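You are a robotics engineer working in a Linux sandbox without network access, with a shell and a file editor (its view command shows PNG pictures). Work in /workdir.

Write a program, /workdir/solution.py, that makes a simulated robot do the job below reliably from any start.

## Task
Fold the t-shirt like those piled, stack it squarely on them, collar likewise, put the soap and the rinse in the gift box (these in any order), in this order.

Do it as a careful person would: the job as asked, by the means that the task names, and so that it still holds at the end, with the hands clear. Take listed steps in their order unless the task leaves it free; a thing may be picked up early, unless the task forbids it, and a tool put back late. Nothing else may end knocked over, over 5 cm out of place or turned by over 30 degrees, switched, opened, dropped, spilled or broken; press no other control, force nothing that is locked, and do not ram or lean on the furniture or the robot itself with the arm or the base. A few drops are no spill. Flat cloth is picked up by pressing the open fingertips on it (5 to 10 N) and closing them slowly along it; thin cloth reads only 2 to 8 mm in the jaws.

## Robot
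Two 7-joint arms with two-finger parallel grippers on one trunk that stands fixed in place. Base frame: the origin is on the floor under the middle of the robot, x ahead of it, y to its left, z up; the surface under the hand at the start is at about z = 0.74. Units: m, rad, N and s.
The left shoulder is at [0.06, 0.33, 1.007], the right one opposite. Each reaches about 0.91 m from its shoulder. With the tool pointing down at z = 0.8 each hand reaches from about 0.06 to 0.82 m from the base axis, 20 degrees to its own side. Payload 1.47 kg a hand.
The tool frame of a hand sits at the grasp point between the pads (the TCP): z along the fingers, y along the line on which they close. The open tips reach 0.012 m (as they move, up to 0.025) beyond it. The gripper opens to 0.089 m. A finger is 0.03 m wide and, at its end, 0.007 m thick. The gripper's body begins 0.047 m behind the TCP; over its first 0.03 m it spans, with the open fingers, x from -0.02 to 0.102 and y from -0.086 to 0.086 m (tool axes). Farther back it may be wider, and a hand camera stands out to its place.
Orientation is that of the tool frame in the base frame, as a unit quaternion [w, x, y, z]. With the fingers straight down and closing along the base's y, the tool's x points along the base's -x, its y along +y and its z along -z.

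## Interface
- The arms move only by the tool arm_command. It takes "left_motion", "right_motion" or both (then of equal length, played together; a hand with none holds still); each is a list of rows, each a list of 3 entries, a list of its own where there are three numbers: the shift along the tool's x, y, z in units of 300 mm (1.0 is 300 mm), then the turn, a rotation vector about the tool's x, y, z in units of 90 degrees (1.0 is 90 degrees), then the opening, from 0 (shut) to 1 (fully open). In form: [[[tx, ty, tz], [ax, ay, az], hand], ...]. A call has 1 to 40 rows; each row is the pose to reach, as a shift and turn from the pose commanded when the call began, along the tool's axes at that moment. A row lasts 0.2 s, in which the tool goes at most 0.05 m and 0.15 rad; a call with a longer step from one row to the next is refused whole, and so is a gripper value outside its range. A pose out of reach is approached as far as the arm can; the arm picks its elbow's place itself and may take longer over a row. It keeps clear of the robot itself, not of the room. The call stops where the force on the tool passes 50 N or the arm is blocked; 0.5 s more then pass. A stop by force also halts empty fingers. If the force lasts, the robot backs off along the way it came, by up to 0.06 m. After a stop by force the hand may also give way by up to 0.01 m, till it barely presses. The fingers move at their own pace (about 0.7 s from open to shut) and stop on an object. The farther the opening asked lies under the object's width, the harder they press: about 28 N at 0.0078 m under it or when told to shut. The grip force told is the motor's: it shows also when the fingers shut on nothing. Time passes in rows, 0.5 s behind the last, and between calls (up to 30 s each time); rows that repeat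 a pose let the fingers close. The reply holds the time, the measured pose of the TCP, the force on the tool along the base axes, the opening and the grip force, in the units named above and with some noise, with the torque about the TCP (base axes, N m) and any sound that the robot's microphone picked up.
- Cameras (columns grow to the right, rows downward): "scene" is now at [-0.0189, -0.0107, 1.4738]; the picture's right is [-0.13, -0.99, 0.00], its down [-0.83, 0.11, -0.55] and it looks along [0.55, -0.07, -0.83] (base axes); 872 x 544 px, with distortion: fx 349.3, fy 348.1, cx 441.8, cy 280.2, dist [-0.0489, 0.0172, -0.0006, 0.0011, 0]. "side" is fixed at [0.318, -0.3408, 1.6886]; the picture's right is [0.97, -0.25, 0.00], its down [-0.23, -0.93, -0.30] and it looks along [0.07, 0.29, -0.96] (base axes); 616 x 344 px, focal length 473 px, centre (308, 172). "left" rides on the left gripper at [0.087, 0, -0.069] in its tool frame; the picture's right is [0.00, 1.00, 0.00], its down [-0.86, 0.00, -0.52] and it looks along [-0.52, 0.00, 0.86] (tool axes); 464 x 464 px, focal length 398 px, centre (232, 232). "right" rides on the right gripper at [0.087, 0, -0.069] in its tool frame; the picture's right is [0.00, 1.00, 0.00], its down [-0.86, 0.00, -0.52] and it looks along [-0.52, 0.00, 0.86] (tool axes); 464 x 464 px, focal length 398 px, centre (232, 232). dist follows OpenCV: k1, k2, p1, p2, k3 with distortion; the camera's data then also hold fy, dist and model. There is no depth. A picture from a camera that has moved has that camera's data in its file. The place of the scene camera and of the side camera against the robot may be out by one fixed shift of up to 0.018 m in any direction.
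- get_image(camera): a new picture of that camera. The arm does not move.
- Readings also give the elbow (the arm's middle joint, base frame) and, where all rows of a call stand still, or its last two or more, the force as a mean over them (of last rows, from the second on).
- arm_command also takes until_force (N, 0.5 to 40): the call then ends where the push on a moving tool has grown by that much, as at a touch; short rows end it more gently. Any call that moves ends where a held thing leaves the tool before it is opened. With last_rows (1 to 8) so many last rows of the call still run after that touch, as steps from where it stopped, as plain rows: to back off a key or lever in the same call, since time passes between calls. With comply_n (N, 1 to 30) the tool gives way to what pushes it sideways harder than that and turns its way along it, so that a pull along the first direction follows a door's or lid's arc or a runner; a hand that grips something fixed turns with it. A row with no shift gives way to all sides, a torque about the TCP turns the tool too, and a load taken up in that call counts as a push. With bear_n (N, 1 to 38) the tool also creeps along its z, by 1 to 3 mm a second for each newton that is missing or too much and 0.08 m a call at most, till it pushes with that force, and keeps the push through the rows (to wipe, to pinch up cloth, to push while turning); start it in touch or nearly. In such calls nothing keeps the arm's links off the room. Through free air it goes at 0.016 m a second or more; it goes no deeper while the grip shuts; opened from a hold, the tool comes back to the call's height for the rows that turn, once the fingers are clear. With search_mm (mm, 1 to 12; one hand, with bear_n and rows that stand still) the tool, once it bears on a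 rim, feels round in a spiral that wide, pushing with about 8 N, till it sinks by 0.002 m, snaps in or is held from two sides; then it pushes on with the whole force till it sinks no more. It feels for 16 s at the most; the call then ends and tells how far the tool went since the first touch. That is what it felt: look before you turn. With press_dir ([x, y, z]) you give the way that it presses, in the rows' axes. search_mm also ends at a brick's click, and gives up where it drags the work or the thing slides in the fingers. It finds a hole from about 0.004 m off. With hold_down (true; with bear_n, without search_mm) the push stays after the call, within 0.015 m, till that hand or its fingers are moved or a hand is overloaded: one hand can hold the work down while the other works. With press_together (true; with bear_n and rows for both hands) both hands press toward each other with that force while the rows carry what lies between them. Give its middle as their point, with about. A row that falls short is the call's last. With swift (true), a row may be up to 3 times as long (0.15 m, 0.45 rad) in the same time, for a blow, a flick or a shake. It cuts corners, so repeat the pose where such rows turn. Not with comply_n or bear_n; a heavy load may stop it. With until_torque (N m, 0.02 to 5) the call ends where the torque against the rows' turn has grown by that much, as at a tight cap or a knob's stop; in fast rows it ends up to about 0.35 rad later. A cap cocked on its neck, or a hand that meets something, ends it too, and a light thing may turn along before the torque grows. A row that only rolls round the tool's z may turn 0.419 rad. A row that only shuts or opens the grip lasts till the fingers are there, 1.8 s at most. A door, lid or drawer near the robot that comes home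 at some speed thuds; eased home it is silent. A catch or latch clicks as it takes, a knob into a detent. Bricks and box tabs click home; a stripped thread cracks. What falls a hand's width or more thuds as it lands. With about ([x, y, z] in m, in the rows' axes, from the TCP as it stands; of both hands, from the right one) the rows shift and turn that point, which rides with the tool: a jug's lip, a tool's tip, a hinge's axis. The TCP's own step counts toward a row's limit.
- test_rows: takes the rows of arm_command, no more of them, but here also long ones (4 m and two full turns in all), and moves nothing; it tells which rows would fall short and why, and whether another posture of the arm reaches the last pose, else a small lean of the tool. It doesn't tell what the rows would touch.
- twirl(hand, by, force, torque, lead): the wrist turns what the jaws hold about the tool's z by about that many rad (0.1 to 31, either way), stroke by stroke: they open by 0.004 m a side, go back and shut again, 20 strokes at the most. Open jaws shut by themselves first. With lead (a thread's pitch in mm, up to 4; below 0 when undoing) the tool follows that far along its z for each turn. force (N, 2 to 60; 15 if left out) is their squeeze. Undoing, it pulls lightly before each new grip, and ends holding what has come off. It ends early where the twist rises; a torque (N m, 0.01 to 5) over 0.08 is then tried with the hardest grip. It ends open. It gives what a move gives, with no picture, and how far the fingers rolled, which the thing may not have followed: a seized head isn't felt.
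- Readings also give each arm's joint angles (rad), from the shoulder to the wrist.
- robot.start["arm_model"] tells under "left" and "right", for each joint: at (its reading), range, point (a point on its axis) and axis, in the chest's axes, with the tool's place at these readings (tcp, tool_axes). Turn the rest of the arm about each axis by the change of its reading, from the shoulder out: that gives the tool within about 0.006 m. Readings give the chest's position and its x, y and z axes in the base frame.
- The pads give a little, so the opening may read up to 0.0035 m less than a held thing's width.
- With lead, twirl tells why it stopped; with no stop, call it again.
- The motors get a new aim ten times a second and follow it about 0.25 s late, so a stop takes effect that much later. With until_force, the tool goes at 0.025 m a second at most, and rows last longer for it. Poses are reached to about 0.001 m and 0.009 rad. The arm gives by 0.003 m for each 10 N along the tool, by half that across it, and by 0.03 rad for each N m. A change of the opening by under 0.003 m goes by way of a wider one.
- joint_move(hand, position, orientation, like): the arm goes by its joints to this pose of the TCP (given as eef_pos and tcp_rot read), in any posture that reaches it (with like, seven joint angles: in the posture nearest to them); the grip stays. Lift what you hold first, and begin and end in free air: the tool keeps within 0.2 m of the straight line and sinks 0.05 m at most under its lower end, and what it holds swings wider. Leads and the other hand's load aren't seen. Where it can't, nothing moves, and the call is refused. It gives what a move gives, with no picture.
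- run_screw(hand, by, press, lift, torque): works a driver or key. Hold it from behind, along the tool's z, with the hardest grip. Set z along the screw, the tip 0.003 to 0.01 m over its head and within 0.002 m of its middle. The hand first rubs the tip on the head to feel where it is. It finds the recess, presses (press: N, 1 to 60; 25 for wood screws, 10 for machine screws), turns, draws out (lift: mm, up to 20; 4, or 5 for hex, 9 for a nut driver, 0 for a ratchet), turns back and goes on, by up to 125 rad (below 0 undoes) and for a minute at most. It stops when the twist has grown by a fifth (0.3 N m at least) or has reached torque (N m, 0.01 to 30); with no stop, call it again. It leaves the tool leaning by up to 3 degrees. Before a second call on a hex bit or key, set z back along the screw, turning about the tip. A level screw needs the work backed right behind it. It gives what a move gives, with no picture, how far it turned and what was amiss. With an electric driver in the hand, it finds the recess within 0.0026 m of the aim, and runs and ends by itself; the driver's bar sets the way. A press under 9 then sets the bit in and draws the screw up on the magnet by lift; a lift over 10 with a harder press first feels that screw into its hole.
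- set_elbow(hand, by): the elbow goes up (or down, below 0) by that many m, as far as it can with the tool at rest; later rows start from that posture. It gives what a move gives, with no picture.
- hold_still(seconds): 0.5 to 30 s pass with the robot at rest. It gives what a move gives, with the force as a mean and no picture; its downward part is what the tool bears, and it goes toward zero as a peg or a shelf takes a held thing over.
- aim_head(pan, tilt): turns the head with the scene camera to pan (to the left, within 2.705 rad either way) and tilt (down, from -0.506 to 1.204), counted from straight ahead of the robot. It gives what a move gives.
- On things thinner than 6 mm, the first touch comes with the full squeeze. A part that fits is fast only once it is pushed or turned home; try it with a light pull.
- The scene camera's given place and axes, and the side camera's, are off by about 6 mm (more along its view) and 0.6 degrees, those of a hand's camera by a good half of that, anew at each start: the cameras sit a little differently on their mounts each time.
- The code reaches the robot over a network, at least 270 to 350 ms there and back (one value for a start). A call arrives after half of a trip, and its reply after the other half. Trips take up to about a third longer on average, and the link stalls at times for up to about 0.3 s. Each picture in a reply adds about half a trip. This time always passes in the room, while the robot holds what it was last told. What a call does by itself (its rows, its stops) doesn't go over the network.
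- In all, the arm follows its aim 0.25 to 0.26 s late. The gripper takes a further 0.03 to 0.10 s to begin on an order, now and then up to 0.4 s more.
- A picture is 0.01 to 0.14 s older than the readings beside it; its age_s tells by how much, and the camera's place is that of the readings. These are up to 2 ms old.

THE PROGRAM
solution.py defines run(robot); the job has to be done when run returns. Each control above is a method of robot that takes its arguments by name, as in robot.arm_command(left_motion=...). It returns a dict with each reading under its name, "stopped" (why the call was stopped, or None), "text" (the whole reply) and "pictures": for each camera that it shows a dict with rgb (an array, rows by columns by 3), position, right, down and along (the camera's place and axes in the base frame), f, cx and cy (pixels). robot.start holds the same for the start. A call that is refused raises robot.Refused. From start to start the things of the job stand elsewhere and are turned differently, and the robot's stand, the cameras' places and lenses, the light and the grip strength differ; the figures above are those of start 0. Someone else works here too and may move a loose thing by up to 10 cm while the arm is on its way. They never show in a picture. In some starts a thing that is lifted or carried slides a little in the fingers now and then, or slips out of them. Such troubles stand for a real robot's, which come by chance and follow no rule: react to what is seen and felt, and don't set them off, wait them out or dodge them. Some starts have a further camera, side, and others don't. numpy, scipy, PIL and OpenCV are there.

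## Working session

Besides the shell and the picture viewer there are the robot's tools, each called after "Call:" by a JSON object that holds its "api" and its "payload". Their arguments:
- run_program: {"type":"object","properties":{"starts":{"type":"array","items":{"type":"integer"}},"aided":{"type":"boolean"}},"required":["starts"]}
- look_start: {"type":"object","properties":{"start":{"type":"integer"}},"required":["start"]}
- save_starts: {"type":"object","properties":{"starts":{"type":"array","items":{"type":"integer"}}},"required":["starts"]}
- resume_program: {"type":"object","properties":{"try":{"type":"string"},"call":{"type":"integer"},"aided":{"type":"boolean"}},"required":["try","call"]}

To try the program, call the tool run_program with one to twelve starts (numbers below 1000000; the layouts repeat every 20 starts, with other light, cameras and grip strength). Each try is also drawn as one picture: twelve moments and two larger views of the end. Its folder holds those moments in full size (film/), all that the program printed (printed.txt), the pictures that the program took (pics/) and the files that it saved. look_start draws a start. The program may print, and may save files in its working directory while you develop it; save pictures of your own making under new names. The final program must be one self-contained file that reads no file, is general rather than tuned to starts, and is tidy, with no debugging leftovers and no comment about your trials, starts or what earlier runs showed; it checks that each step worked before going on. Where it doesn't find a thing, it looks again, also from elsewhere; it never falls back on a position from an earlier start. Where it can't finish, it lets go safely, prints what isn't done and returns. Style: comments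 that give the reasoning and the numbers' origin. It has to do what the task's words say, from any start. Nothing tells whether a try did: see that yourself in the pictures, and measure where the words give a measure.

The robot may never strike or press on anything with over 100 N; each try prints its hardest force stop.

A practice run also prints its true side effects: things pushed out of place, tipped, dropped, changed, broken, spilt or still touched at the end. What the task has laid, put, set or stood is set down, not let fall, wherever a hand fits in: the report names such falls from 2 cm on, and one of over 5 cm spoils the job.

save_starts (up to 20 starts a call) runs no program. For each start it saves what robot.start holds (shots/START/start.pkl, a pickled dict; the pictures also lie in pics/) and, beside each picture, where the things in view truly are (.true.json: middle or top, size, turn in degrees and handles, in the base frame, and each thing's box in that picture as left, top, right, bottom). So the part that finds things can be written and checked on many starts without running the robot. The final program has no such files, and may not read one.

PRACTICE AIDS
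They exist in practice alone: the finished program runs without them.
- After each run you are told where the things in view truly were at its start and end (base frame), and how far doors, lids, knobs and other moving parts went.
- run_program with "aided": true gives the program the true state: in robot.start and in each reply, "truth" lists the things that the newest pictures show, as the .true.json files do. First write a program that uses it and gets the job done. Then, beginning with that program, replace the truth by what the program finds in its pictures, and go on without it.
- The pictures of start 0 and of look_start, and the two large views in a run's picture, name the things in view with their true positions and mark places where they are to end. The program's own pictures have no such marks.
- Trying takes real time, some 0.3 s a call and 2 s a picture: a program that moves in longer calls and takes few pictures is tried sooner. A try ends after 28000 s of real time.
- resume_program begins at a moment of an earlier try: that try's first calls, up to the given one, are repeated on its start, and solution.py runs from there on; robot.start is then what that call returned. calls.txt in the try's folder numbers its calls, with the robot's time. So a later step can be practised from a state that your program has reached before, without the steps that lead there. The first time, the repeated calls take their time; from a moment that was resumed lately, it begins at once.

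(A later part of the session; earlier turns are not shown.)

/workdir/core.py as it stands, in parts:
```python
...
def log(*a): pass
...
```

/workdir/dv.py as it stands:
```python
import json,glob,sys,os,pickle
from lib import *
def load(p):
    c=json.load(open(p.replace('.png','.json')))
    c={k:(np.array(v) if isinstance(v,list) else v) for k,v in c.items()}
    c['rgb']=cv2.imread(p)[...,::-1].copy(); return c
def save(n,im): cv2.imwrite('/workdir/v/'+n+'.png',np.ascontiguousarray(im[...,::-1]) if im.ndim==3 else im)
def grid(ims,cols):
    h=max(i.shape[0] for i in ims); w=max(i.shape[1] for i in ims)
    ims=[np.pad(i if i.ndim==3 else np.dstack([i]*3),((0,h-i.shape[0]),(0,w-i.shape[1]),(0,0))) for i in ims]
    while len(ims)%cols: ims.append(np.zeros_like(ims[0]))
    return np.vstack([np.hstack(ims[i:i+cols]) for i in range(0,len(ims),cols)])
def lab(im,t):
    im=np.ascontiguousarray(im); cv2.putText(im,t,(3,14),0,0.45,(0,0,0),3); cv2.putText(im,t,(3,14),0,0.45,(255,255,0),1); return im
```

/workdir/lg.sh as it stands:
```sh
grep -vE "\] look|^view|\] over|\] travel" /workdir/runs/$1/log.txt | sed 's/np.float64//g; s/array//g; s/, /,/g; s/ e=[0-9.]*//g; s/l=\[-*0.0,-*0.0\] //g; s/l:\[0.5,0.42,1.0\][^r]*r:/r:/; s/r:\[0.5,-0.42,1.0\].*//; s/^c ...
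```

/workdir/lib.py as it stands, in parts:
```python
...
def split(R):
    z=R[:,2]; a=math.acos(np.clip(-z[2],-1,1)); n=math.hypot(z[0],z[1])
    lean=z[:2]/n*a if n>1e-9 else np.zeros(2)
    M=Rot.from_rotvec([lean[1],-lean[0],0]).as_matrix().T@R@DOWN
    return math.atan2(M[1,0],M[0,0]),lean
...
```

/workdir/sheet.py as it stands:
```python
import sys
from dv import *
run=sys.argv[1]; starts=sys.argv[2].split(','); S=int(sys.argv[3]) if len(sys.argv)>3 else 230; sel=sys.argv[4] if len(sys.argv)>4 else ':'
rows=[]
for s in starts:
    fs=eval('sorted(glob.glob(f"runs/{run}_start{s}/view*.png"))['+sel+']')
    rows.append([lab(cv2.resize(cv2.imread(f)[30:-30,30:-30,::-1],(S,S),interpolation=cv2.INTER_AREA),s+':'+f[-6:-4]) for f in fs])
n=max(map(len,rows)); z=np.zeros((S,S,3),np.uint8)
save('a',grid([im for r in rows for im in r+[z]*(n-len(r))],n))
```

Call:
{"api": "run_program", "payload": {"starts": [321,323,326,327,336,348,349,350,372,375,377,379], "aided": true}}

```text
start 321: the program ran to its end; ended at 419 s after 188 calls; force stops 0; side effects: none; picture: runs/012_start321/film.png
truly, at the start (base frame, m): tie-dyed t-shirt middle [0.511, 0.084, 0.772], its own corners (two of the hem, then the upper outer ends) [[0.432, 0.08, 0.741], [0.504, 0.088, 0.741], [0.56, -0.014, 0.741], [0.456, 0.161, 0.741]], the middle of its top edge [0.595, 0.062, 0.745], 20% lying open; soap middle [0.6, -0.248, 0.761], turned -6.0 degrees; gift box top [0.428, -0.24, 0.753], turned -91.0 degrees; rinse middle [0.615, -0.181, 0.785], turned 94.0 degrees; gift box middle [0.428, -0.24, 0.766], turned -91.0 degrees; gift board middle [0.498, -0.242, 0.744], turned -91.0 degrees; bandana middle [0.636, -0.41, 0.765], its own corners [[0.615,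 -0.43, 0.741], [0.542, -0.357, 0.747], [0.622, -0.459, 0.765], [0.758, -0.416, 0.741]], 17% lying open; folded stock shirt middle [0.484, 0.439, 0.801], turned -64.0 degrees; folded stock shirt middle [0.485, 0.433, 0.78], turned -63.0 degrees
truly, at the end (base frame, m): tie-dyed t-shirt middle [0.452, 0.422, 0.826], its own corners (two of the hem, then the upper outer ends) [[0.544, 0.512, 0.821], [0.544, 0.465, 0.822], [0.466, 0.435, 0.826], [0.377, 0.421, 0.829]], the middle of its top edge [0.548, 0.467, 0.824], 26% lying open; soap middle [0.394, -0.252, 0.765], turned -92.0 degrees; gift box top [0.428, -0.24, 0.753], turned -91.0 degrees; rinse middle [0.464, -0.231, 0.789], turned 93.0 degrees; folded stock shirt middle [0.484, 0.439, 0.801], turned -64.0 degrees; folded stock shirt middle [0.485, 0.433, 0.78], turned -63.0 degrees; folded stock shirt middle [0.492, 0.438, 0.759], turned -66.0 degrees; market board middle [0.488, 0.44, 0.744], turned -64.0 degrees; bandana middle [0.636, -0.41, 0.765], its own corners [[0.615, -0.43, 0.741], [0.542, -0.357, 0.747], [0.622, -0.459, 0.765], [0.758, -0.416, 0.741]], 17% lying open; gift box middle [0.428, -0.24, 0.766], turned -91.0 degrees; gift board middle [0.498, -0.242, 0.744], turned -91.0 degrees

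start 323: the program ran to its end; ended at 634 s after 261 calls; force stops 0; side effects: none; picture: runs/012_start323/film.png
truly, at the start (base frame, m): tie-dyed t-shirt middle [0.511, 0.034, 0.772], its own corners (two of the hem, then the upper outer ends) [[0.432, 0.03, 0.741], [0.504, 0.038, 0.741], [0.56, -0.064, 0.741], [0.456, 0.111, 0.741]], the middle of its top edge [0.595, 0.012, 0.745], 20% lying open; soap middle [0.591, -0.113, 0.752], turned 98.0 degrees; gift box top [0.388, -0.302, 0.753], turned -89.0 degrees; rinse middle [0.501, -0.359, 0.785], turned -171.0 degrees; gift box middle [0.388, -0.302, 0.766], turned -89.0 degrees; gift board middle [0.458, -0.301, 0.744], turned -89.0 degrees; bandana middle [0.636, -0.46, 0.765], its own corners [[0.615, -0.48, 0.741], [0.542, -0.407, 0.747], [0.622, -0.509, 0.765], [0.758, -0.466, 0.741]], 17% lying open
truly, at the end (base frame, m): tie-dyed t-shirt middle [0.449, 0.425, 0.826], its own corners (two of the hem, then the upper outer ends) [[0.553, 0.476, 0.823], [0.54, 0.397, 0.815], [0.449, 0.422, 0.827], [0.499, 0.525, 0.782]], the middle of its top edge [0.546, 0.351, 0.825], 26% lying open; soap middle [0.357, -0.316, 0.765], turned 90.0 degrees; gift box top [0.388, -0.302, 0.753], turned -89.0 degrees; rinse middle [0.423, -0.31, 0.789], turned -171.0 degrees; folded stock shirt middle [0.451, 0.428, 0.801], turned -98.0 degrees; folded stock shirt middle [0.449, 0.422, 0.78], turned -97.0 degrees; folded stock shirt middle [0.459, 0.418, 0.759], turned -100.0 degrees; market board middle [0.455, 0.426, 0.744], turned -98.0 degrees; bandana middle [0.636, -0.46, 0.765], its own corners [[0.615, -0.48, 0.741], [0.542, -0.407, 0.747], [0.622, -0.509, 0.765], [0.758,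 -0.466, 0.741]], 17% lying open; gift board middle [0.458, -0.301, 0.744], turned -89.0 degrees; gift box middle [0.388, -0.302, 0.766], turned -89.0 degrees

start 326: the program ran to its end; ended at 368 s after 169 calls; force stops 0; side effects: none; picture: runs/012_start326/film.png
truly, at the start (base frame, m): tie-dyed t-shirt middle [0.455, 0.016, 0.772], its own corners (two of the hem, then the upper outer ends) [[0.534, 0.021, 0.741], [0.462, 0.012, 0.741], [0.406, 0.114, 0.741], [0.51, -0.061, 0.741]], the middle of its top edge [0.371, 0.038, 0.745], 21% lying open; soap middle [0.596, -0.292, 0.759], turned -88.0 degrees; gift box top [0.348, -0.273, 0.753], turned -88.0 degrees; rinse middle [0.564, -0.217, 0.785], turned -61.0 degrees; bandana middle [0.586, -0.46, 0.765], its own corners [[0.565, -0.48, 0.741], [0.492, -0.407, 0.747], [0.572, -0.509, 0.765], [0.708, -0.466, 0.741]], 17% lying open; gift box middle [0.348, -0.273, 0.766], turned -88.0 degrees; gift board middle [0.418, -0.271, 0.744], turned -88.0 degrees; folded stock shirt middle [0.423, 0.417, 0.801], turned -109.0 degrees; folded stock shirt middle [0.42, 0.411, 0.78], turned -107.0 degrees; folded stock shirt middle [0.43, 0.413, 0.759], turned -110.0 degrees; market board middle [0.427, 0.414, 0.744], turned -109.0 degrees
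truly, at the end (base frame, m): tie-dyed t-shirt middle [0.406, 0.43, 0.825], its own corners (two of the hem, then the upper outer ends) [[0.523, 0.46, 0.814], [0.477, 0.375, 0.815], [0.447, 0.42, 0.823], [0.453, 0.399, 0.819]], the middle of its top edge [0.506, 0.386, 0.814], 26% lying open; soap middle [0.38, -0.259, 0.765], turned -87.0 degrees; gift box top [0.349, -0.273, 0.753], turned -88.0 degrees; rinse middle [0.313, -0.282, 0.789], turned -35.0 degrees; folded stock shirt middle [0.423, 0.416, 0.801], turned -108.0 degrees; folded stock shirt middle [0.42, 0.411, 0.78], turned -107.0 degrees; folded stock shirt middle [0.43, 0.413, 0.759], turned -110.0 degrees; bandana middle [0.586, -0.46, 0.765], its own corners [[0.565, -0.48, 0.741], [0.492, -0.407, 0.747], [0.572, -0.509, 0.765], [0.708, -0.466, 0.741]], 17% lying open; market board middle [0.427, 0.414, 0.744], turned -109.0 degrees; gift board middle [0.418, -0.271, 0.744], turned -88.0 degrees; gift box middle [0.349, -0.273, 0.766], turned -88.0 degrees

start 327: the program ran to its end; ended at 386 s after 177 calls; force stops 0; side effects: none; picture: runs/012_start327/film.png
truly, at the start (base frame, m): tie-dyed t-shirt middle [0.555, -0.084, 0.772], its own corners (two of the hem, then the upper outer ends) [[0.634, -0.08, 0.741], [0.562, -0.088, 0.741], [0.506, 0.014, 0.741], [0.61, -0.161, 0.741]], the middle of its top edge [0.471, -0.062, 0.745], 21% lying open; soap middle [0.658, -0.454, 0.761], turned 30.0 degrees; gift box top [0.463, -0.406, 0.753], turned -88.0 degrees; rinse middle [0.657, -0.297, 0.776], turned 76.0 degrees; gift box middle [0.463, -0.406, 0.766], turned -88.0 degrees; gift board middle [0.533, -0.403, 0.744], turned -88.0 degrees; folded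 stock shirt middle [0.54, 0.322, 0.801], turned -92.0 degrees; folded stock shirt middle [0.539, 0.316, 0.78], turned -91.0 degrees
truly, at the end (base frame, m): tie-dyed t-shirt middle [0.515, 0.313, 0.826], its own corners (two of the hem, then the upper outer ends) [[0.627, 0.355, 0.818], [0.622, 0.255, 0.818], [0.506, 0.34, 0.832], [0.497, 0.348, 0.821]], the middle of its top edge [0.615, 0.294, 0.82], 25% lying open; soap middle [0.49, -0.392, 0.765], turned 92.0 degrees; gift box top [0.463, -0.406, 0.753], turned -88.0 degrees; rinse middle [0.426, -0.419, 0.789], turned 100.0 degrees; folded stock shirt middle [0.54, 0.322, 0.801], turned -92.0 degrees; gift box middle [0.463, -0.406, 0.766], turned -88.0 degrees; folded stock shirt middle [0.539, 0.316, 0.78], turned -91.0 degrees; gift board middle [0.533, -0.403, 0.744], turned -88.0 degrees; folded stock shirt middle [0.549, 0.318, 0.759], turned -94.0 degrees; market board middle [0.544, 0.321, 0.744], turned -92.0 degrees; bandana middle [0.686, -0.56, 0.765], its own corners [[0.665, -0.58, 0.741], [0.592, -0.507, 0.747], [0.672, -0.609, 0.765], [0.808, -0.566, 0.741]], 17% lying open

start 336: the program ran to its end; ended at 468 s after 216 calls; force stops 0; side effects: none; picture: runs/012_start336/film.png
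truly, at the start (base frame, m): tie-dyed t-shirt middle [0.611, -0.016, 0.772], its own corners (two of the hem, then the upper outer ends) [[0.532, -0.02, 0.741], [0.604, -0.012, 0.741], [0.66, -0.114, 0.741], [0.556, 0.061, 0.741]], the middle of its top edge [0.695, -0.038, 0.745], 20% lying open; soap middle [0.711, -0.371, 0.761], turned 47.0 degrees; gift box top [0.519, -0.339, 0.753], turned -89.0 degrees; rinse middle [0.698, -0.204, 0.758], turned -178.0 degrees; gift box middle [0.519, -0.339, 0.766], turned -89.0 degrees; gift board middle [0.589, -0.337, 0.744], turned -89.0 degrees; folded stock shirt middle [0.551, 0.356, 0.801], turned -73.0 degrees; folded stock shirt middle [0.552, 0.35, 0.78], turned -71.0 degrees
truly, at the end (base frame, m): tie-dyed t-shirt middle [0.525, 0.345, 0.825], its own corners (two of the hem, then the upper outer ends) [[0.592, 0.438, 0.813], [0.628, 0.322, 0.816], [0.529, 0.327, 0.817], [0.521, 0.371, 0.823]], the middle of its top edge [0.631, 0.377, 0.813], 29% lying open; soap middle [0.485, -0.357, 0.765], turned 93.0 degrees; gift box top [0.52, -0.339, 0.753], turned -89.0 degrees; rinse middle [0.554, -0.334, 0.771], turned 0.0 degrees; folded stock shirt middle [0.551, 0.356, 0.801], turned -72.0 degrees; folded stock shirt middle [0.552, 0.35, 0.78], turned -71.0 degrees; folded stock shirt middle [0.561, 0.36, 0.759], turned -74.0 degrees; gift box middle [0.52, -0.339, 0.766], turned -89.0 degrees; market board middle [0.556, 0.356, 0.744], turned -73.0 degrees; gift board middle [0.589, -0.338, 0.744], turned -89.0 degrees; bandana middle [0.736, -0.51, 0.765], its own corners [[0.715, -0.53, 0.741], [0.642, -0.457, 0.747], [0.722, -0.559, 0.765], [0.858, -0.516, 0.741]], 17% lying open

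start 348: the program ran to its end; ended at 347 s after 154 calls; force stops 0; side effects: none; picture: runs/012_start348/film.png
truly, at the start (base frame, m): tie-dyed t-shirt middle [0.455, -0.034, 0.772], its own corners (two of the hem, then the upper outer ends) [[0.534, -0.029, 0.741], [0.462, -0.038, 0.741], [0.406, 0.064, 0.741], [0.51, -0.111, 0.741]], the middle of its top edge [0.371, -0.012, 0.745], 21% lying open; soap middle [0.586, -0.302, 0.758], turned -127.0 degrees; gift box top [0.332, -0.334, 0.753], turned -92.0 degrees; rinse middle [0.398, -0.469, 0.758], turned 174.0 degrees; bandana middle [0.586, -0.51, 0.765], its own corners [[0.565, -0.53, 0.741], [0.492, -0.457, 0.747], [0.572, -0.559, 0.765], [0.709, -0.516, 0.741]], 17% lying open; gift board middle [0.402, -0.337, 0.744], turned -92.0 degrees; gift box middle [0.332, -0.334, 0.766], turned -92.0 degrees
truly, at the end (base frame, m): tie-dyed t-shirt middle [0.432, 0.372, 0.83], its own corners (two of the hem, then the upper outer ends) [[0.546, 0.363, 0.813], [0.445, 0.313, 0.816], [0.415, 0.355, 0.835], [0.453, 0.407, 0.821]], the middle of its top edge [0.526, 0.311, 0.818], 24% lying open; soap middle [0.298, -0.346, 0.765], turned -91.0 degrees; gift box top [0.333, -0.334, 0.753], turned -93.0 degrees; rinse middle [0.367, -0.335, 0.771], turned 177.0 degrees; folded stock shirt middle [0.437, 0.366, 0.801], turned -115.0 degrees; folded stock shirt middle [0.434, 0.361, 0.78], turned -114.0 degrees; folded stock shirt middle [0.443, 0.366, 0.759], turned -116.0 degrees; bandana middle [0.586, -0.51, 0.765], its own corners [[0.565, -0.53, 0.741], [0.492, -0.457, 0.747], [0.572, -0.559, 0.765], [0.709, -0.516, 0.741]], 17% lying open; market board middle [0.44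, 0.363, 0.744], turned -115.0 degrees; gift board middle [0.402, -0.337, 0.744], turned -92.0 degrees; gift box middle [0.333, -0.334, 0.766], turned -93.0 degrees

start 349: the program ran to its end; ended at 482 s after 217 calls; force stops 0; side effects: none; picture: runs/012_start349/film.png
truly, at the start (base frame, m): tie-dyed t-shirt middle [0.561, -0.066, 0.772], its own corners (two of the hem, then the upper outer ends) [[0.482, -0.07, 0.741], [0.554, -0.062, 0.741], [0.61, -0.164, 0.741], [0.506, 0.011, 0.741]], the middle of its top edge [0.645, -0.088, 0.745], 20% lying open; soap middle [0.696, -0.45, 0.758], turned 87.0 degrees; gift box top [0.446, -0.399, 0.753], turned -93.0 degrees; rinse middle [0.599, -0.464, 0.785], turned -41.0 degrees; gift box middle [0.446, -0.399, 0.766], turned -93.0 degrees; folded stock shirt middle [0.506, 0.214, 0.801], turned -106.0 degrees; folded stock shirt middle [0.503, 0.208, 0.78], turned -105.0 degrees; gift board middle [0.516, -0.403, 0.744], turned -93.0 degrees; folded stock shirt middle [0.513, 0.208, 0.759], turned -108.0 degrees; market board middle [0.51, 0.211, 0.744], turned -106.0 degrees
truly, at the end (base frame, m): tie-dyed t-shirt middle [0.486, 0.22, 0.824], its own corners (two of the hem, then the upper outer ends) [[0.599, 0.226, 0.821], [0.579, 0.151, 0.821], [0.46, 0.213, 0.824], [0.53, 0.261, 0.826]], the middle of its top edge [0.576, 0.172, 0.822], 28% lying open; soap middle [0.41, -0.419, 0.765], turned 87.0 degrees; gift box top [0.446, -0.403, 0.753], turned -93.0 degrees; rinse middle [0.479, -0.413, 0.789], turned 45.0 degrees; gift box middle [0.446, -0.403, 0.766], turned -93.0 degrees; gift board middle [0.516, -0.403, 0.744], turned -93.0 degrees; folded stock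 shirt middle [0.506, 0.214, 0.801], turned -106.0 degrees; folded stock shirt middle [0.503, 0.208, 0.78], turned -105.0 degrees; folded stock shirt middle [0.513, 0.208, 0.759], turned -108.0 degrees; bandana middle [0.686, -0.56, 0.765], its own corners [[0.665, -0.58, 0.741], [0.592, -0.507, 0.747], [0.672, -0.609, 0.765], [0.808, -0.566, 0.741]], 17% lying open; market board middle [0.51, 0.211, 0.744], turned -106.0 degrees

start 350: the program ran to its end; ended at 393 s after 177 calls; force stops 0; side effects: none; picture: runs/012_start350/film.png
truly, at the start (base frame, m): tie-dyed t-shirt middle [0.461, -0.066, 0.772], its own corners (two of the hem, then the upper outer ends) [[0.382, -0.07, 0.741], [0.454, -0.062, 0.741], [0.51, -0.164, 0.741], [0.406, 0.011, 0.741]], the middle of its top edge [0.545, -0.088, 0.745], 20% lying open; soap middle [0.458, -0.242, 0.752], turned 67.0 degrees; gift box top [0.372, -0.389, 0.753], turned -93.0 degrees; rinse middle [0.489, -0.342, 0.785], turned -112.0 degrees; gift box middle [0.372, -0.389, 0.766], turned -93.0 degrees; gift board middle [0.442, -0.393, 0.744], turned -93.0 degrees; bandana middle [0.586, -0.56, 0.765], its own corners [[0.565, -0.58, 0.741], [0.492, -0.507, 0.747], [0.572, -0.609, 0.765], [0.709, -0.566, 0.741]], 17% lying open; folded stock shirt middle [0.414, 0.282, 0.801], turned -81.0 degrees; folded stock shirt middle [0.414, 0.276, 0.78], turned -80.0 degrees
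truly, at the end (base frame, m): tie-dyed t-shirt middle [0.395, 0.274, 0.826], its own corners (two of the hem, then the upper outer ends) [[0.5, 0.348, 0.822], [0.526, 0.25, 0.828], [0.377, 0.245, 0.832], [0.403, 0.269, 0.817]], the middle of its top edge [0.487, 0.271, 0.819], 27% lying open; soap middle [0.332, -0.412, 0.765], turned 87.0 degrees; gift box top [0.371, -0.391, 0.753], turned -93.0 degrees; rinse middle [0.403, -0.391, 0.789], turned -94.0 degrees; folded stock shirt middle [0.413, 0.282, 0.801], turned -81.0 degrees; gift board middle [0.442, -0.393, 0.744], turned -93.0 degrees; gift box middle [0.371, -0.391, 0.766], turned -93.0 degrees; folded stock shirt middle [0.414, 0.276, 0.78], turned -80.0 degrees; bandana middle [0.586, -0.56, 0.765], its own corners [[0.565, -0.58, 0.741], [0.492, -0.507, 0.747], [0.572, -0.609, 0.765], [0.709, -0.566, 0.741]], 17% lying open; folded stock shirt middle [0.425, 0.288, 0.759], turned -82.0 degrees; market board middle [0.418, 0.282, 0.744], turned -81.0 degrees

start 372: the program ran to its end; ended at 945 s after 388 calls; force stops 0; side effects: none; picture: runs/012_start372/film.png
truly, at the start (base frame, m): tie-dyed t-shirt middle [0.505, 0.016, 0.772], its own corners (two of the hem, then the upper outer ends) [[0.584, 0.021, 0.741], [0.512, 0.012, 0.741], [0.456, 0.114, 0.741], [0.56, -0.061, 0.741]], the middle of its top edge [0.421, 0.038, 0.745], 21% lying open; soap middle [0.537, -0.272, 0.761], turned 150.0 degrees; gift box top [0.398, -0.283, 0.753], turned -90.0 degrees; rinse middle [0.689, -0.236, 0.758], turned 89.0 degrees; gift box middle [0.398, -0.283, 0.766], turned -90.0 degrees; gift board middle [0.468, -0.283, 0.744], turned -90.0 degrees; bandana middle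 [0.636, -0.46, 0.765], its own corners [[0.615, -0.48, 0.741], [0.542, -0.407, 0.747], [0.622, -0.509, 0.765], [0.758, -0.466, 0.741]], 17% lying open
truly, at the end (base frame, m): tie-dyed t-shirt middle [0.398, 0.399, 0.827], its own corners (two of the hem, then the upper outer ends) [[0.491, 0.466, 0.829], [0.518, 0.349, 0.816], [0.361, 0.402, 0.822], [0.461, 0.489, 0.815]], the middle of its top edge [0.503, 0.333, 0.828], 27% lying open; soap middle [0.368, -0.299, 0.765], turned 90.0 degrees; gift box top [0.403, -0.284, 0.753], turned -91.0 degrees; rinse middle [0.437, -0.266, 0.771], turned -180.0 degrees; folded stock shirt middle [0.419, 0.395, 0.801], turned -95.0 degrees; folded stock shirt middle [0.417, 0.389, 0.78], turned -94.0 degrees; folded stock shirt middle [0.427, 0.388, 0.759], turned -97.0 degrees; market board middle [0.423, 0.393, 0.744], turned -95.0 degrees; bandana middle [0.636, -0.46, 0.765], its own corners [[0.615, -0.48, 0.741], [0.542, -0.407, 0.747], [0.622, -0.509, 0.765], [0.758, -0.466, 0.741]], 17% lying open; gift board middle [0.468, -0.283, 0.744], turned -90.0 degrees; gift box middle [0.403, -0.284, 0.766], turned -91.0 degrees

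start 375: the program ran to its end; ended at 945 s after 378 calls; force stops 1, the hardest at 50 N; side effects: none; picture: runs/012_start375/film.png
truly, at the start (base frame, m): tie-dyed t-shirt middle [0.461, -0.016, 0.772], its own corners (two of the hem, then the upper outer ends) [[0.382, -0.02, 0.741], [0.454, -0.012, 0.741], [0.51, -0.114, 0.741], [0.406, 0.061, 0.741]], the middle of its top edge [0.545, -0.038, 0.745], 20% lying open; soap middle [0.611, -0.237, 0.757], turned 171.0 degrees; gift box top [0.357, -0.313, 0.753], turned -90.0 degrees; rinse middle [0.656, -0.345, 0.758], turned -87.0 degrees; bandana middle [0.586, -0.51, 0.765], its own corners [[0.565, -0.53, 0.741], [0.492, -0.457, 0.747], [0.572, -0.559, 0.765], [0.708, -0.516, 0.741]], 17% lying open; gift box middle [0.357, -0.313, 0.766], turned -90.0 degrees; gift board middle [0.427, -0.313, 0.744], turned -90.0 degrees; folded stock shirt middle [0.42, 0.308, 0.801], turned -88.0 degrees; folded stock shirt middle [0.419, 0.302, 0.78], turned -87.0 degrees; folded stock shirt middle [0.43, 0.308, 0.759], turned -90.0 degrees; market board middle [0.424, 0.307, 0.744], turned -88.0 degrees
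truly, at the end (base frame, m): tie-dyed t-shirt middle [0.421, 0.334, 0.823], its own corners (two of the hem, then the upper outer ends) [[0.482, 0.42, 0.752], [0.498, 0.289, 0.819], [0.426, 0.29, 0.824], [0.519, 0.417, 0.793]], the middle of its top edge [0.536, 0.305, 0.823], 28% lying open; soap middle [0.319, -0.325, 0.765], turned 90.0 degrees; gift box top [0.357, -0.313, 0.753], turned -90.0 degrees; rinse middle [0.389, -0.312, 0.771], turned 0.0 degrees; folded stock shirt middle [0.419, 0.312, 0.801], turned -87.0 degrees; folded stock shirt middle [0.419, 0.306, 0.78], turned -85.0 degrees; bandana middle [0.586, -0.51, 0.765], its own corners [[0.565, -0.53, 0.741], [0.492, -0.457, 0.747], [0.572, -0.559, 0.765], [0.708, -0.516, 0.741]], 17% lying open; folded stock shirt middle [0.431, 0.313, 0.759], turned -88.0 degrees; market board middle [0.425, 0.307, 0.744], turned -88.0 degrees; gift board middle [0.427, -0.313, 0.744], turned -90.0 degrees; gift box middle [0.357, -0.313, 0.766], turned -90.0 degrees

start 377: the program ran to its end; ended at 868 s after 331 calls; force stops 0; side effects: none; picture: runs/012_start377/film.png
truly, at the start (base frame, m): tie-dyed t-shirt middle [0.455, -0.034, 0.772], its own corners (two of the hem, then the upper outer ends) [[0.534, -0.029, 0.741], [0.462, -0.038, 0.741], [0.406, 0.064, 0.741], [0.51, -0.111, 0.741]], the middle of its top edge [0.371, -0.012, 0.745], 21% lying open; soap middle [0.599, -0.345, 0.757], turned 178.0 degrees; gift box top [0.348, -0.333, 0.753], turned -90.0 degrees; rinse middle [0.484, -0.271, 0.785], turned -179.0 degrees; bandana middle [0.586, -0.51, 0.765], its own corners [[0.565, -0.53, 0.741], [0.492, -0.457, 0.747], [0.572, -0.559, 0.765], [0.709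, -0.516, 0.741]], 17% lying open; gift box middle [0.348, -0.333, 0.766], turned -90.0 degrees; gift board middle [0.418, -0.333, 0.744], turned -90.0 degrees; folded stock shirt middle [0.441, 0.287, 0.801], turned -62.0 degrees; folded stock shirt middle [0.443, 0.282, 0.78], turned -61.0 degrees; folded stock shirt middle [0.449, 0.286, 0.759], turned -63.0 degrees
truly, at the end (base frame, m): tie-dyed t-shirt middle [0.436, -0.072, 0.748], its own corners (two of the hem, then the upper outer ends) [[0.598, -0.268, 0.75], [0.301, -0.254, 0.742], [0.247, 0.001, 0.747], [0.618, 0.074, 0.741]], the middle of its top edge [0.411, -0.036, 0.744], 71% lying open; soap middle [0.481, -0.571, 0.752], turned -4.0 degrees; gift box top [0.353, -0.456, 0.75], turned -88.0 degrees; rinse middle [0.351, -0.542, 0.776], turned -179.0 degrees; folded stock shirt middle [0.441, 0.287, 0.801], turned -62.0 degrees; folded stock shirt middle [0.443, 0.282, 0.78], turned -61.0 degrees; bandana middle [0.585, -0.512, 0.764], its own corners [[0.565, -0.53, 0.741], [0.491, -0.458, 0.748], [0.579, -0.566, 0.76], [0.708, -0.514, 0.741]], 17% lying open; folded stock shirt middle [0.449, 0.286, 0.759], turned -63.0 degrees; gift board middle [0.419, -0.347, 0.744], turned -88.0 degrees; gift box middle [0.353, -0.457, 0.763], turned -88.0 degrees; market board middle [0.446, 0.288, 0.744], turned -62.0 degrees
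Stopped: the t-shirt would not lie flat. Not done: fold the t-shirt and stack it on the pile; put the soap and the rinse in the gift box.

start 379: the program ran to its end; ended at 1024 s after 391 calls; force stops 1, the hardest at 50 N; side effects: none; picture: runs/012_start379/film.png
truly, at the start (base frame, m): tie-dyed t-shirt middle [0.461, 0.034, 0.772], its own corners (two of the hem, then the upper outer ends) [[0.382, 0.03, 0.741], [0.454, 0.038, 0.741], [0.51, -0.064, 0.741], [0.406, 0.111, 0.741]], the middle of its top edge [0.545, 0.012, 0.745], 20% lying open; soap middle [0.6, -0.284, 0.758], turned -145.0 degrees; gift box top [0.35, -0.304, 0.753], turned -91.0 degrees; rinse middle [0.479, -0.177, 0.776], turned 48.0 degrees; gift box middle [0.35, -0.304, 0.766], turned -91.0 degrees; folded stock shirt middle [0.409, 0.353, 0.801], turned -95.0 degrees; gift board middle [0.42, -0.305, 0.744], turned -91.0 degrees; folded stock shirt middle [0.408, 0.348, 0.78], turned -94.0 degrees; bandana middle [0.586, -0.46, 0.765], its own corners [[0.565, -0.48, 0.741], [0.492, -0.407, 0.747], [0.572, -0.509, 0.765], [0.708, -0.466, 0.741]], 17% lying open; folded stock shirt middle [0.418, 0.346, 0.759], turned -97.0 degrees; market board middle [0.413, 0.352, 0.744], turned -95.0 degrees
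truly, at the end (base frame, m): tie-dyed t-shirt middle [0.408, 0.354, 0.828], its own corners (two of the hem, then the upper outer ends) [[0.522, 0.411, 0.822], [0.505, 0.305, 0.824], [0.418, 0.33, 0.833], [0.414, 0.424, 0.844]], the middle of its top edge [0.501, 0.315, 0.824], 24% lying open; soap middle [0.6, -0.284, 0.758], turned -145.0 degrees; gift box top [0.35, -0.304, 0.753], turned -91.0 degrees; rinse middle [0.354, -0.434, 0.776], turned 49.0 degrees; folded stock shirt middle [0.409, 0.353, 0.801], turned -95.0 degrees; folded stock shirt middle [0.408, 0.348, 0.78], turned -94.0 degrees; bandana middle [0.586, -0.46, 0.765], its own corners [[0.565, -0.48, 0.741], [0.492, -0.407, 0.747], [0.572, -0.509, 0.765], [0.708, -0.466, 0.741]], 17% lying open; folded stock shirt middle [0.418, 0.346, 0.759], turned -97.0 degrees; market board middle [0.413, 0.352, 0.744], turned -95.0 degrees; gift board middle [0.42, -0.305, 0.744], turned -91.0 degrees; gift box middle [0.35, -0.304, 0.766], turned -91.0 degrees
Stopped: dev time limit. Not done: fold the t-shirt and stack it on the pile; put the soap and the rinse in the gift box.
```

```bash
cd /workdir; python sheet.py 012 321,326,327,336,348,349,350 200 ':9'; for s in 321 323 326 327 336 348 349 350 372 375 377 379; do echo "== $s $(grep -c 'lay plan' runs/012_start$s/log.txt) lays; $(tail -3 runs/012_start$s/log.txt | grep -o '\[ *[0-9]*s' | tail -1)"; sh lg.sh 012_start$s 200 | grep -E "^(packet|stacked|hazard)" | sed 's/Block(\[[^]]*\],//; s/Pose(\[[^]]*\],//' | sed -E 's/([0-9]\.[0-9]{3})[0-9]+/\1/g' | cut -c1-130; done
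```

```text
== 321 2 lays; [ 1197s
hazard 0.012 2
packet 2.8,[0.22,0.18],0.758) 2.6,-1,misfit 0.094) stray 0.005
stacked 20.6,-1,misfit 0.125) 20.8,[0.22,0.18],0.827) off [-0.029  0.001] -6.538 stray -0.001
stacked 21.2,-1,misfit 0.135) 21.3,[0.22,0.18],0.827) off [-0.025 -0.002] -5.968 stray 0.003
== 323 6 lays; [ 1823s
packet 351.5,[0.214,0.16],0.758) 351.3,-1,misfit 0.152) stray 0.003
packet -7.0,[0.208,0.18],0.758) 14.5,-1,misfit 0.304) stray 0.020
stacked 11.7,-1,misfit 0.370) -9.7,[0.208,0.18],0.824) off [-0.006 -0.014] -2.775 stray 0.002
== 326 2 lays; [  932s
packet -8.2,[0.228,0.181],0.758) -5.4,-1,misfit 0.090) stray 0.003
stacked 346.7,-1,misfit 0.105) 343.9,[0.228,0.181],0.826) off [-0.006  0.002] 0.785 stray 0.013
== 327 2 lays; [ 1122s
packet -2.2,[0.23,0.176],0.758) -1.7,-1,misfit 0.148) stray 0.016
stacked -4.1,-1,misfit 0.104) -4.6,[0.23,0.176],0.828) off [-0.009 -0.006] -4.136 stray 0.004
== 336 2 lays; [ 1213s
packet 10.3,[0.227,0.212],0.758) 7.9,-1,misfit 0.092) stray 0.005
stacked 17.3,-1,misfit 0.100) 19.7,[0.227,0.212],0.826) off [-0.012 -0.005] 0.240 stray 0.005
== 348 2 lays; [ 1065s
hazard 0.003 2
packet 351.9,[0.206,0.168],0.758) 348.7,-1,misfit 0.210) stray 0.003
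stacked 334.3,-1,misfit 0.119) 337.5,[0.206,0.168],0.831) off [0.    0.006] 0.608 stray 0.006
== 349 2 lays; [ 1224s
packet 351.7,[0.213,0.188],0.758) 350.3,-1,misfit 0.035) stray 0.004
stacked 342.9,-1,misfit 0.093) 344.3,[0.213,0.188],0.827) off [-0.016 -0.003] -0.938 stray 0.002
== 350 2 lays; [ 1012s
hazard 0.003 2
packet 7.9,[0.208,0.174],0.758) 18.1,-1,misfit 0.201) stray 0.005
stacked 17.2,-1,misfit 0.197) 7.0,[0.208,0.174],0.827) off [-0.009 -0.   ] -4.207 stray 0.000
== 372 15 lays; [ 2471s
packet -6.3,[0.217,0.156],0.758) 0.1,-1,misfit 0.191) stray 0.028
hazard 0.001 3
packet 345.1,[0.226,0.192],0.758) 344.6,-1,misfit 0.314) stray 0.011
stacked -0.1,-1,misfit 0.254) 0.3,[0.226,0.192],0.828) off [0.001 0.004] 4.117 stray 0.005
== 375 11 lays; [ 2612s
packet 0.0,[0.216,0.161],0.758) -0.9,-1,misfit 0.144) stray 0.005
packet 6.4,[0.235,0.163],0.758) 18.4,-1,misfit 0.215) stray 0.001
stacked 19.6,-1,misfit 0.314) 7.6,[0.235,0.163],0.819) off [ 0.001 -0.028] 4.403 stray 0.009
stacked 6.1,-1,misfit 0.263) -5.9,[0.235,0.163],0.819) off [0.013 0.016] -9.087 stray 0.019
== 377 17 lays; [ 2205s
hazard 0.006 2
packet 349.7,[0.224,0.163],0.758) 350.8,-1,misfit 0.111) stray 0.005
== 379 14 lays; [ 2775s
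hazard 0.002 2
packet 358.0,[0.216,0.157],0.758) 353.2,-1,misfit 0.188) stray 0.006
packet 6.5,[0.21,0.144],0.758) 0.0,-1,misfit 0.269) stray 0.003
hazard 0.025 4
packet -1.3,[0.213,0.164],0.758) 5.5,-1,misfit 0.207) stray 0.012
```

View /workdir/v/a.png

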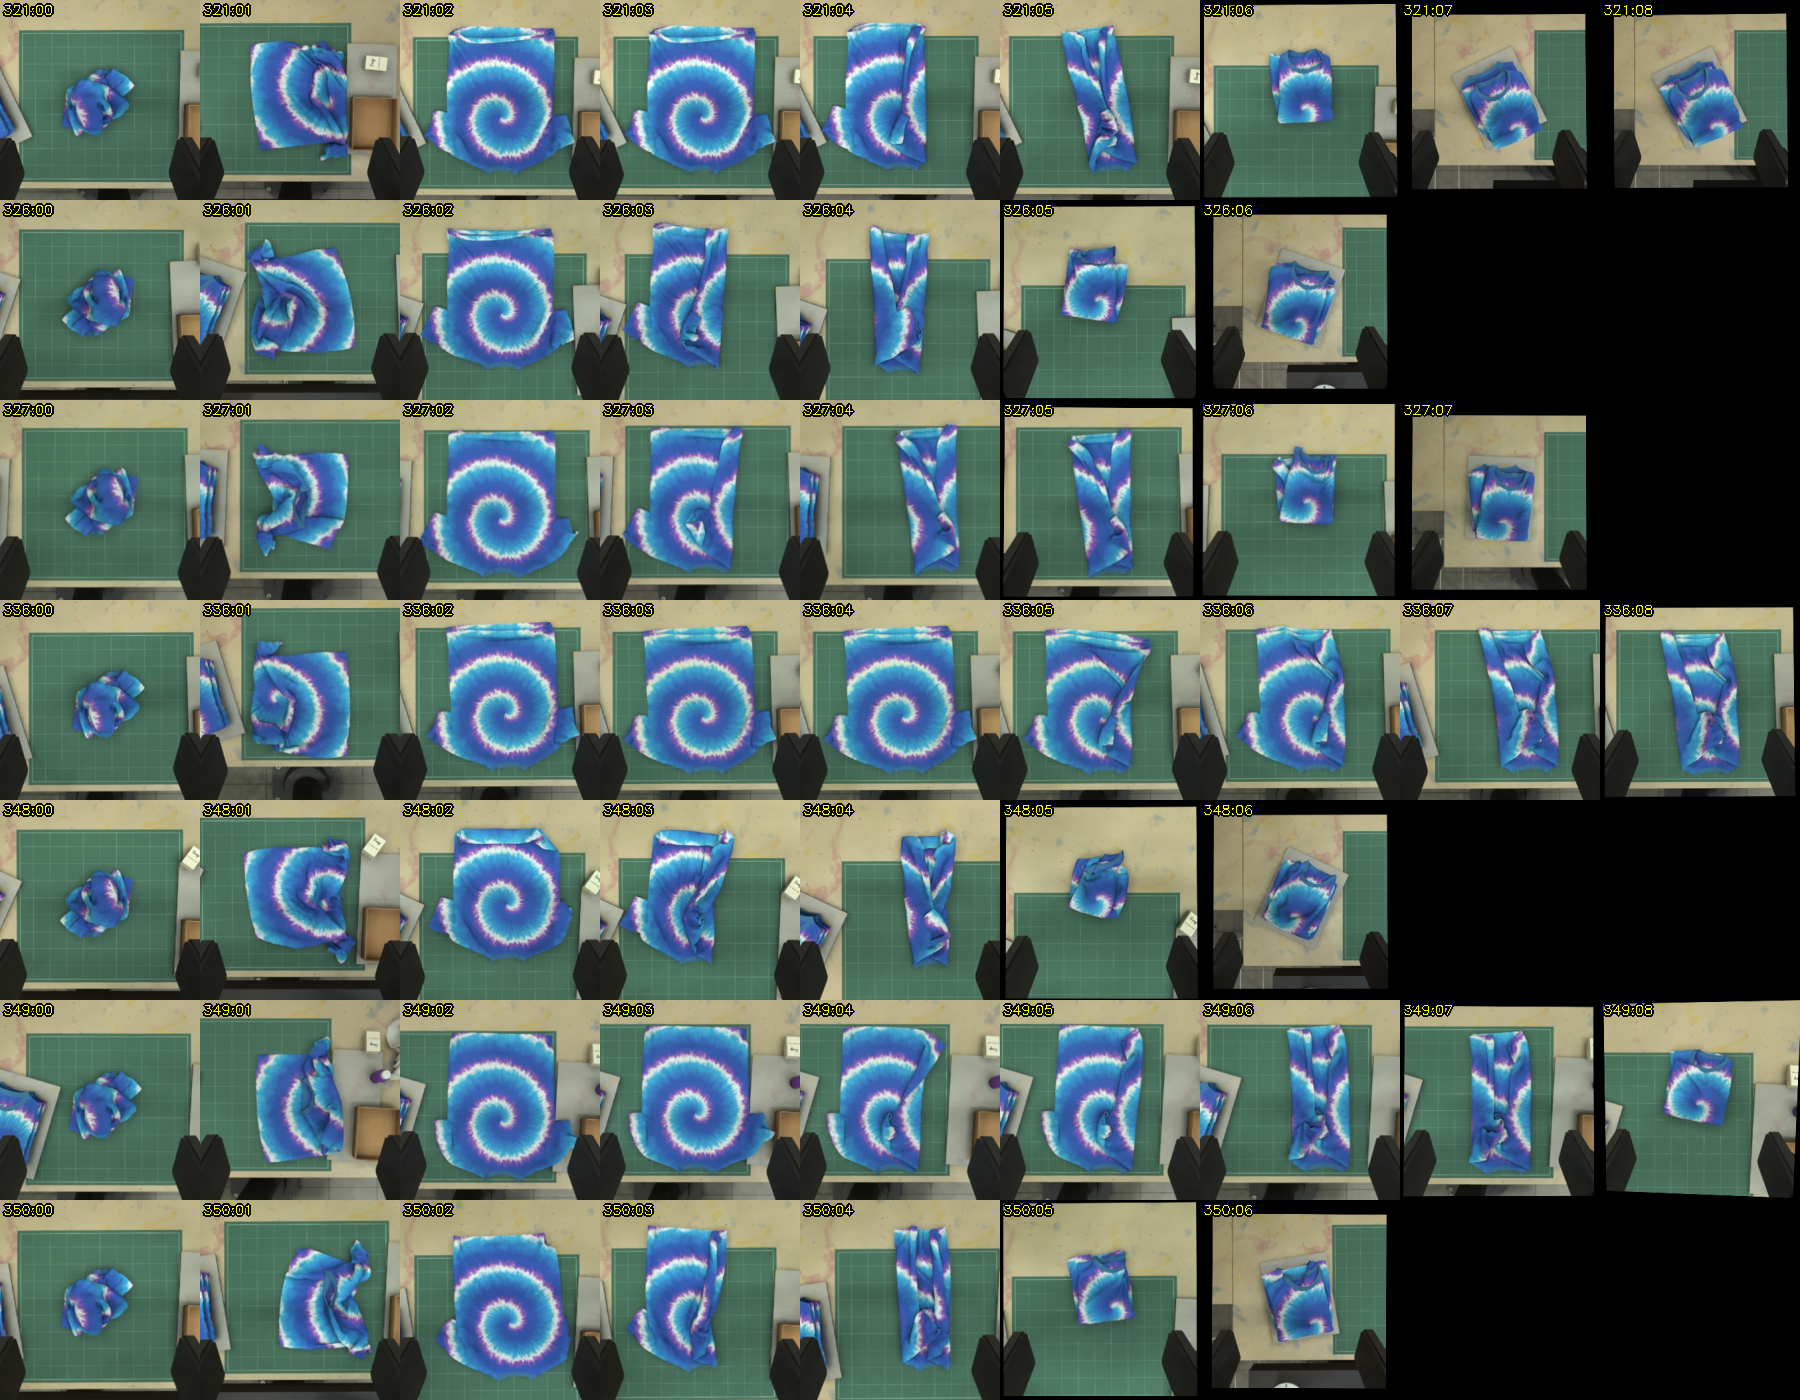

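```bash
cd /workdir; cat > folds.py <<'E'
import sys,re,glob,ast
for d in sorted(glob.glob(f'runs/{sys.argv[1]}_start*')):
    L=open(d+'/log.txt').read().replace('np.float64','').replace('array','').split('\n'); out=[]; cur=None
    for i,l in enumerate(L):
        if l.startswith('packet') and len(sys.argv)<3: break
        if l.startswith('rims'): rims=l[5:]
        if l.startswith('fold plan'): cur=[re.sub(r'\s+',' ',re.sub(r'(\.\d{3})\d+',r'\1',rims)) if rims else 'HALF','x%.1f'%float(l.split()[4]),'c'+l.split()[2]]; rims=None
        if cur and '] pinch' in l: cur.append(' '.join(f'{h}:z{z} l{float(a):.2f},{float(b):.2f} g{float(g)*1000:.1f}' for h,z,a,b,g in re.findall(r'([lr]):\[[^,]*, [^,]*, ([^]]*)\] y=\S* l=\[([^,]*), ([^]]*)\] g=(\S*)',l) if float(z)<0.9).replace('z0.','z'))
        if cur and l.startswith(('side','half')):
            u=ast.literal_eval(L[i+1].split('u: ')[1]); 
            print(d[-3:],' '.join(cur),'|',' '.join('%d:%d'%tuple(u[v]) for v in (-0.24,-0.12,0,0.06,0.11)) if l.startswith('side') else ''); cur=None
E
python folds.py 012 | sed 's/0\.\([0-9]\)/.\1/g' | cut -c1-190
```

```text
321 [-.162 -.248] [-.208 .059] .094 x2.0 c3.1 | -162:160 -159:163 -204:208 -223:229 -167:167
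321 [-.162 -.246] [-.208 .059] .094 x1.0 c2.51 l:z747 l.37,.00 g4.1 r:z744 l.01,.00 g4.7 | -68:164 -71:167 -76:222 -75:237 -77:159
321 [ .158 -.241] [.219 .028] .099 x5.0 c1.35 l:z745 l-.24,-.05 g3.2 r:z747 l-.00,.36 g3.8 | -60:100 -85:80 -109:47 -115:33 -123:27
321 HALF x.0 c.82 l:z743 l.05,-.05 g3.3 r:z744 l.05,.06 g3.0 | 
323 [-.16 -.242] [-.205 .02 ] .094 x2.0 c3.04 l:z747 l-.00,-.30 g6.1 r:z742 l.01,.04 g2.8 | -94:148 -73:161 -48:220 -40:235 -35:187
323 [ .155 -.241] [.221 .047] .099 x3.0 c9.29 l:z743 l.06,-.05 g4.2 r:z747 l.35,-.07 g4.1 | -75:88 -70:86 -63:84 -63:84 -60:84
323 HALF x.0 c.62 l:z745 l.04,-.07 g3.8 r:z744 l.04,-.01 g2.5 | 
326 [-.161 -.231] [-.215 .06 ] .094 x2.0 c3.44 l:z747 l.01,-.37 g4.4 r:z743 l.00,.04 g3.6 | -76:151 -66:158 -58:226 -53:239 -47:161
326 [ .152 -.245] [.234 .04 ] .099 x2.0 c24.05 l:z743 l.05,-.03 g3.8 | -73:103 -66:98 -59:93 -55:93 -48:92
326 HALF x.0 c.79 l:z744 l.06,-.07 g3.3 r:z744 l.05,.01 g3.1 | 
327 [-.157 -.249] [-.235 .027] .094 x2.0 c2.05 r:z744 l.01,.05 g2.4 | -115:161 -103:159 -96:207 -97:235 -97:199
327 [ .161 -.234] [.241 .048] .094 x4.0 c5.39 l:z743 l.00,-.00 g3.5 r:z746 l.30,-.05 g3.0 | -106:80 -107:57 -110:38 -115:30 -119:25
327 HALF x.0 c1.14 l:z743 l.05,-.06 g.0 r:z744 l.05,.00 g2.0 | 
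327 HALF x.0 c.96 l:z743 l.00,-.06 g6.3 r:z744 l-.00,.06 g3.3 | 
336 [-.16 -.245] [-.207 .059] .094 x2.0 c2.04 | -161:165 -161:164 -207:210 -218:241 -162:187
336 [-.161 -.242] [-.206 .056] .094 x2.0 c2.03 | -160:164 -162:164 -206:211 -217:242 -165:190
336 [-.16 -.243] [-.207 .063] .094 x2.0 c2.03 r:z745 l.00,.00 g4.7 | -131:160 -118:165 -86:211 -83:241 -83:190
336 [-.156 -.203] None .094 x3.0 c3.55 r:z743 l.11,.06 g2.7 | -63:165 -92:165 -90:213 -87:241 -85:184
336 [ .166 -.242] [.237 .043] .097 x2.0 c22.4 l:z746 l-.23,-.05 g2.7 | -66:122 -97:100 -101:85 -101:82 -101:80
336 HALF x.0 c1.96 l:z744 l.05,-.05 g.0 r:z744 l.05,.06 g2.3 | 
336 HALF x.0 c1.58 l:z745 l.00,-.06 g.0 r:z744 l-.01,.06 g2.6 | 
336 HALF x.0 c1.31 l:z745 l.02,-.07 g2.0 r:z745 l-.01,.06 g4.1 | 
348 [-.146 -.181] [-.198 .023] .094 x3.0 c6.13 l:z749 l.00,-.35 g6.4 r:z744 l-.11,.05 g2.3 | -71:151 -62:170 -25:239 -25:257 -22:180
348 [ .164 -.198] [.222 .069] .099 x5.0 c7.14 l:z744 l-.01,-.12 g3.6 r:z746 l.29,-.08 g3.0 | -74:-16 -74:76 -75:53 -90:39 -89:30
348 HALF x.0 c.6 l:z744 l.05,-.01 g4.0 r:z742 l.05,.06 g2.4 | 
349 [-.149 -.24 ] [-.221 .041] .094 x2.0 c2.04 | -150:157 -160:162 -211:202 -238:197 -195:173
349 [-.15 -.239] [-.218 .044] .094 x2.0 c2.03 r:z753 l.00,.00 g4.2 | -127:158 -103:163 -82:205 -81:200 -80:174
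349 [-.147 -.198] None .094 x3.0 c3.03 r:z742 l.01,.04 g3.4 | -97:152 -99:159 -89:203 -85:198 -80:172
349 [ .158 -.24 ] [.202 .02 ] .097 x.0 c1.36 l:z744 l.06,-.06 g3.9 r:z745 l.29,-.06 g3.9 | -76:99 -92:83 -101:74 -104:71 -107:76
349 HALF x.0 c2.72 l:z745 l.04,-.18 g.0 r:z744 l.05,-.11 g2.5 | 
349 HALF x.0 c1.69 l:z746 l-.01,-.17 g4.6 r:z744 l-.00,-.07 g3.6 | 
350 [-.148 -.223] [-.18 .045] .094 x2.0 c5.19 l:z75 l.03,-.37 g5.4 r:z744 l-.00,.04 g3.5 | -73:166 -59:178 -24:231 -16:221 -22:174
350 [ .154 -.247] [.222 .028] .099 x.0 c1.41 l:z743 l-.06,-.04 g3.0 r:z746 l.30,-.04 g3.2 | -71:87 -82:80 -79:75 -79:71 -78:70
350 HALF x.0 c1.04 l:z744 l.05,-.18 g1.8 r:z744 l.05,-.12 g2.2 | 
372 [-.157 -.24 ] [-.216 .06 ] .094 x.0 c1.35 l:z747 l.01,-.37 g4.2 r:z742 l.01,.04 g2.8 | -90:142 -73:158 -55:237 -51:231 -42:162
372 [ .154 -.243] [.227 .043] .099 x3.0 c7.05 l:z744 l-.01,-.11 g3.4 r:z747 l.36,-.07 g3.1 | -78:95 -80:61 -83:47 -86:36 -87:36
372 HALF x.0 c.64 l:z743 l.05,-.07 g3.8 r:z742 l.05,.06 g2.0 | 
375 [-.152 -.23 ] [-.183 .033] .094 x.0 c1.42 l:z75 l.02,-.36 g6.5 r:z743 l-.00,.05 g4.0 | -60:147 -58:165 -31:220 -20:210 -20:192
375 [ .154 -.241] [.202 .02 ] .099 x.0 c2.11 l:z743 l-.01,-.05 g2.9 r:z747 l.03,.36 g3.9 | -66:81 -78:77 -79:54 -88:46 -93:45
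375 HALF x.0 c.64 l:z742 l.05,-.06 g3.3 r:z744 l.05,.06 g3.9 | 
377 [-.168 -.237] [-.199 .033] .094 x.0 c3.81 l:z757 l.01,-.36 g3.7 r:z742 l.01,.05 g3.9 | -77:139 -69:155 -60:214 -54:204 -46:140
377 [ .157 -.238] [.211 .045] .099 x.0 c1.56 l:z742 l-.00,-.04 g2.3 r:z746 l.36,-.08 g3.1 | -57:94 -67:91 -74:87 -73:90 -70:92
377 HALF x.0 c1.08 l:z746 l.04,-.07 g3.5 r:z743 l.05,.05 g3.6 | 
379 [-.16 -.241] [-.21 .066] .094 x.0 c1.39 l:z747 l.01,-.36 g3.7 r:z742 l.00,.05 g3.1 | -65:149 -59:165 -49:229 -42:238 -33:153
379 [ .151 -.247] [.218 .05 ] .099 x1.0 c3.81 l:z742 l.00,-.05 g3.0 r:z747 l.01,.36 g3.9 | -71:87 -77:72 -76:56 -77:45 -77:41
379 HALF x.0 c.52 l:z742 l.05,-.06 g4.9 r:z743 l.05,.00 g2.6 | 
```

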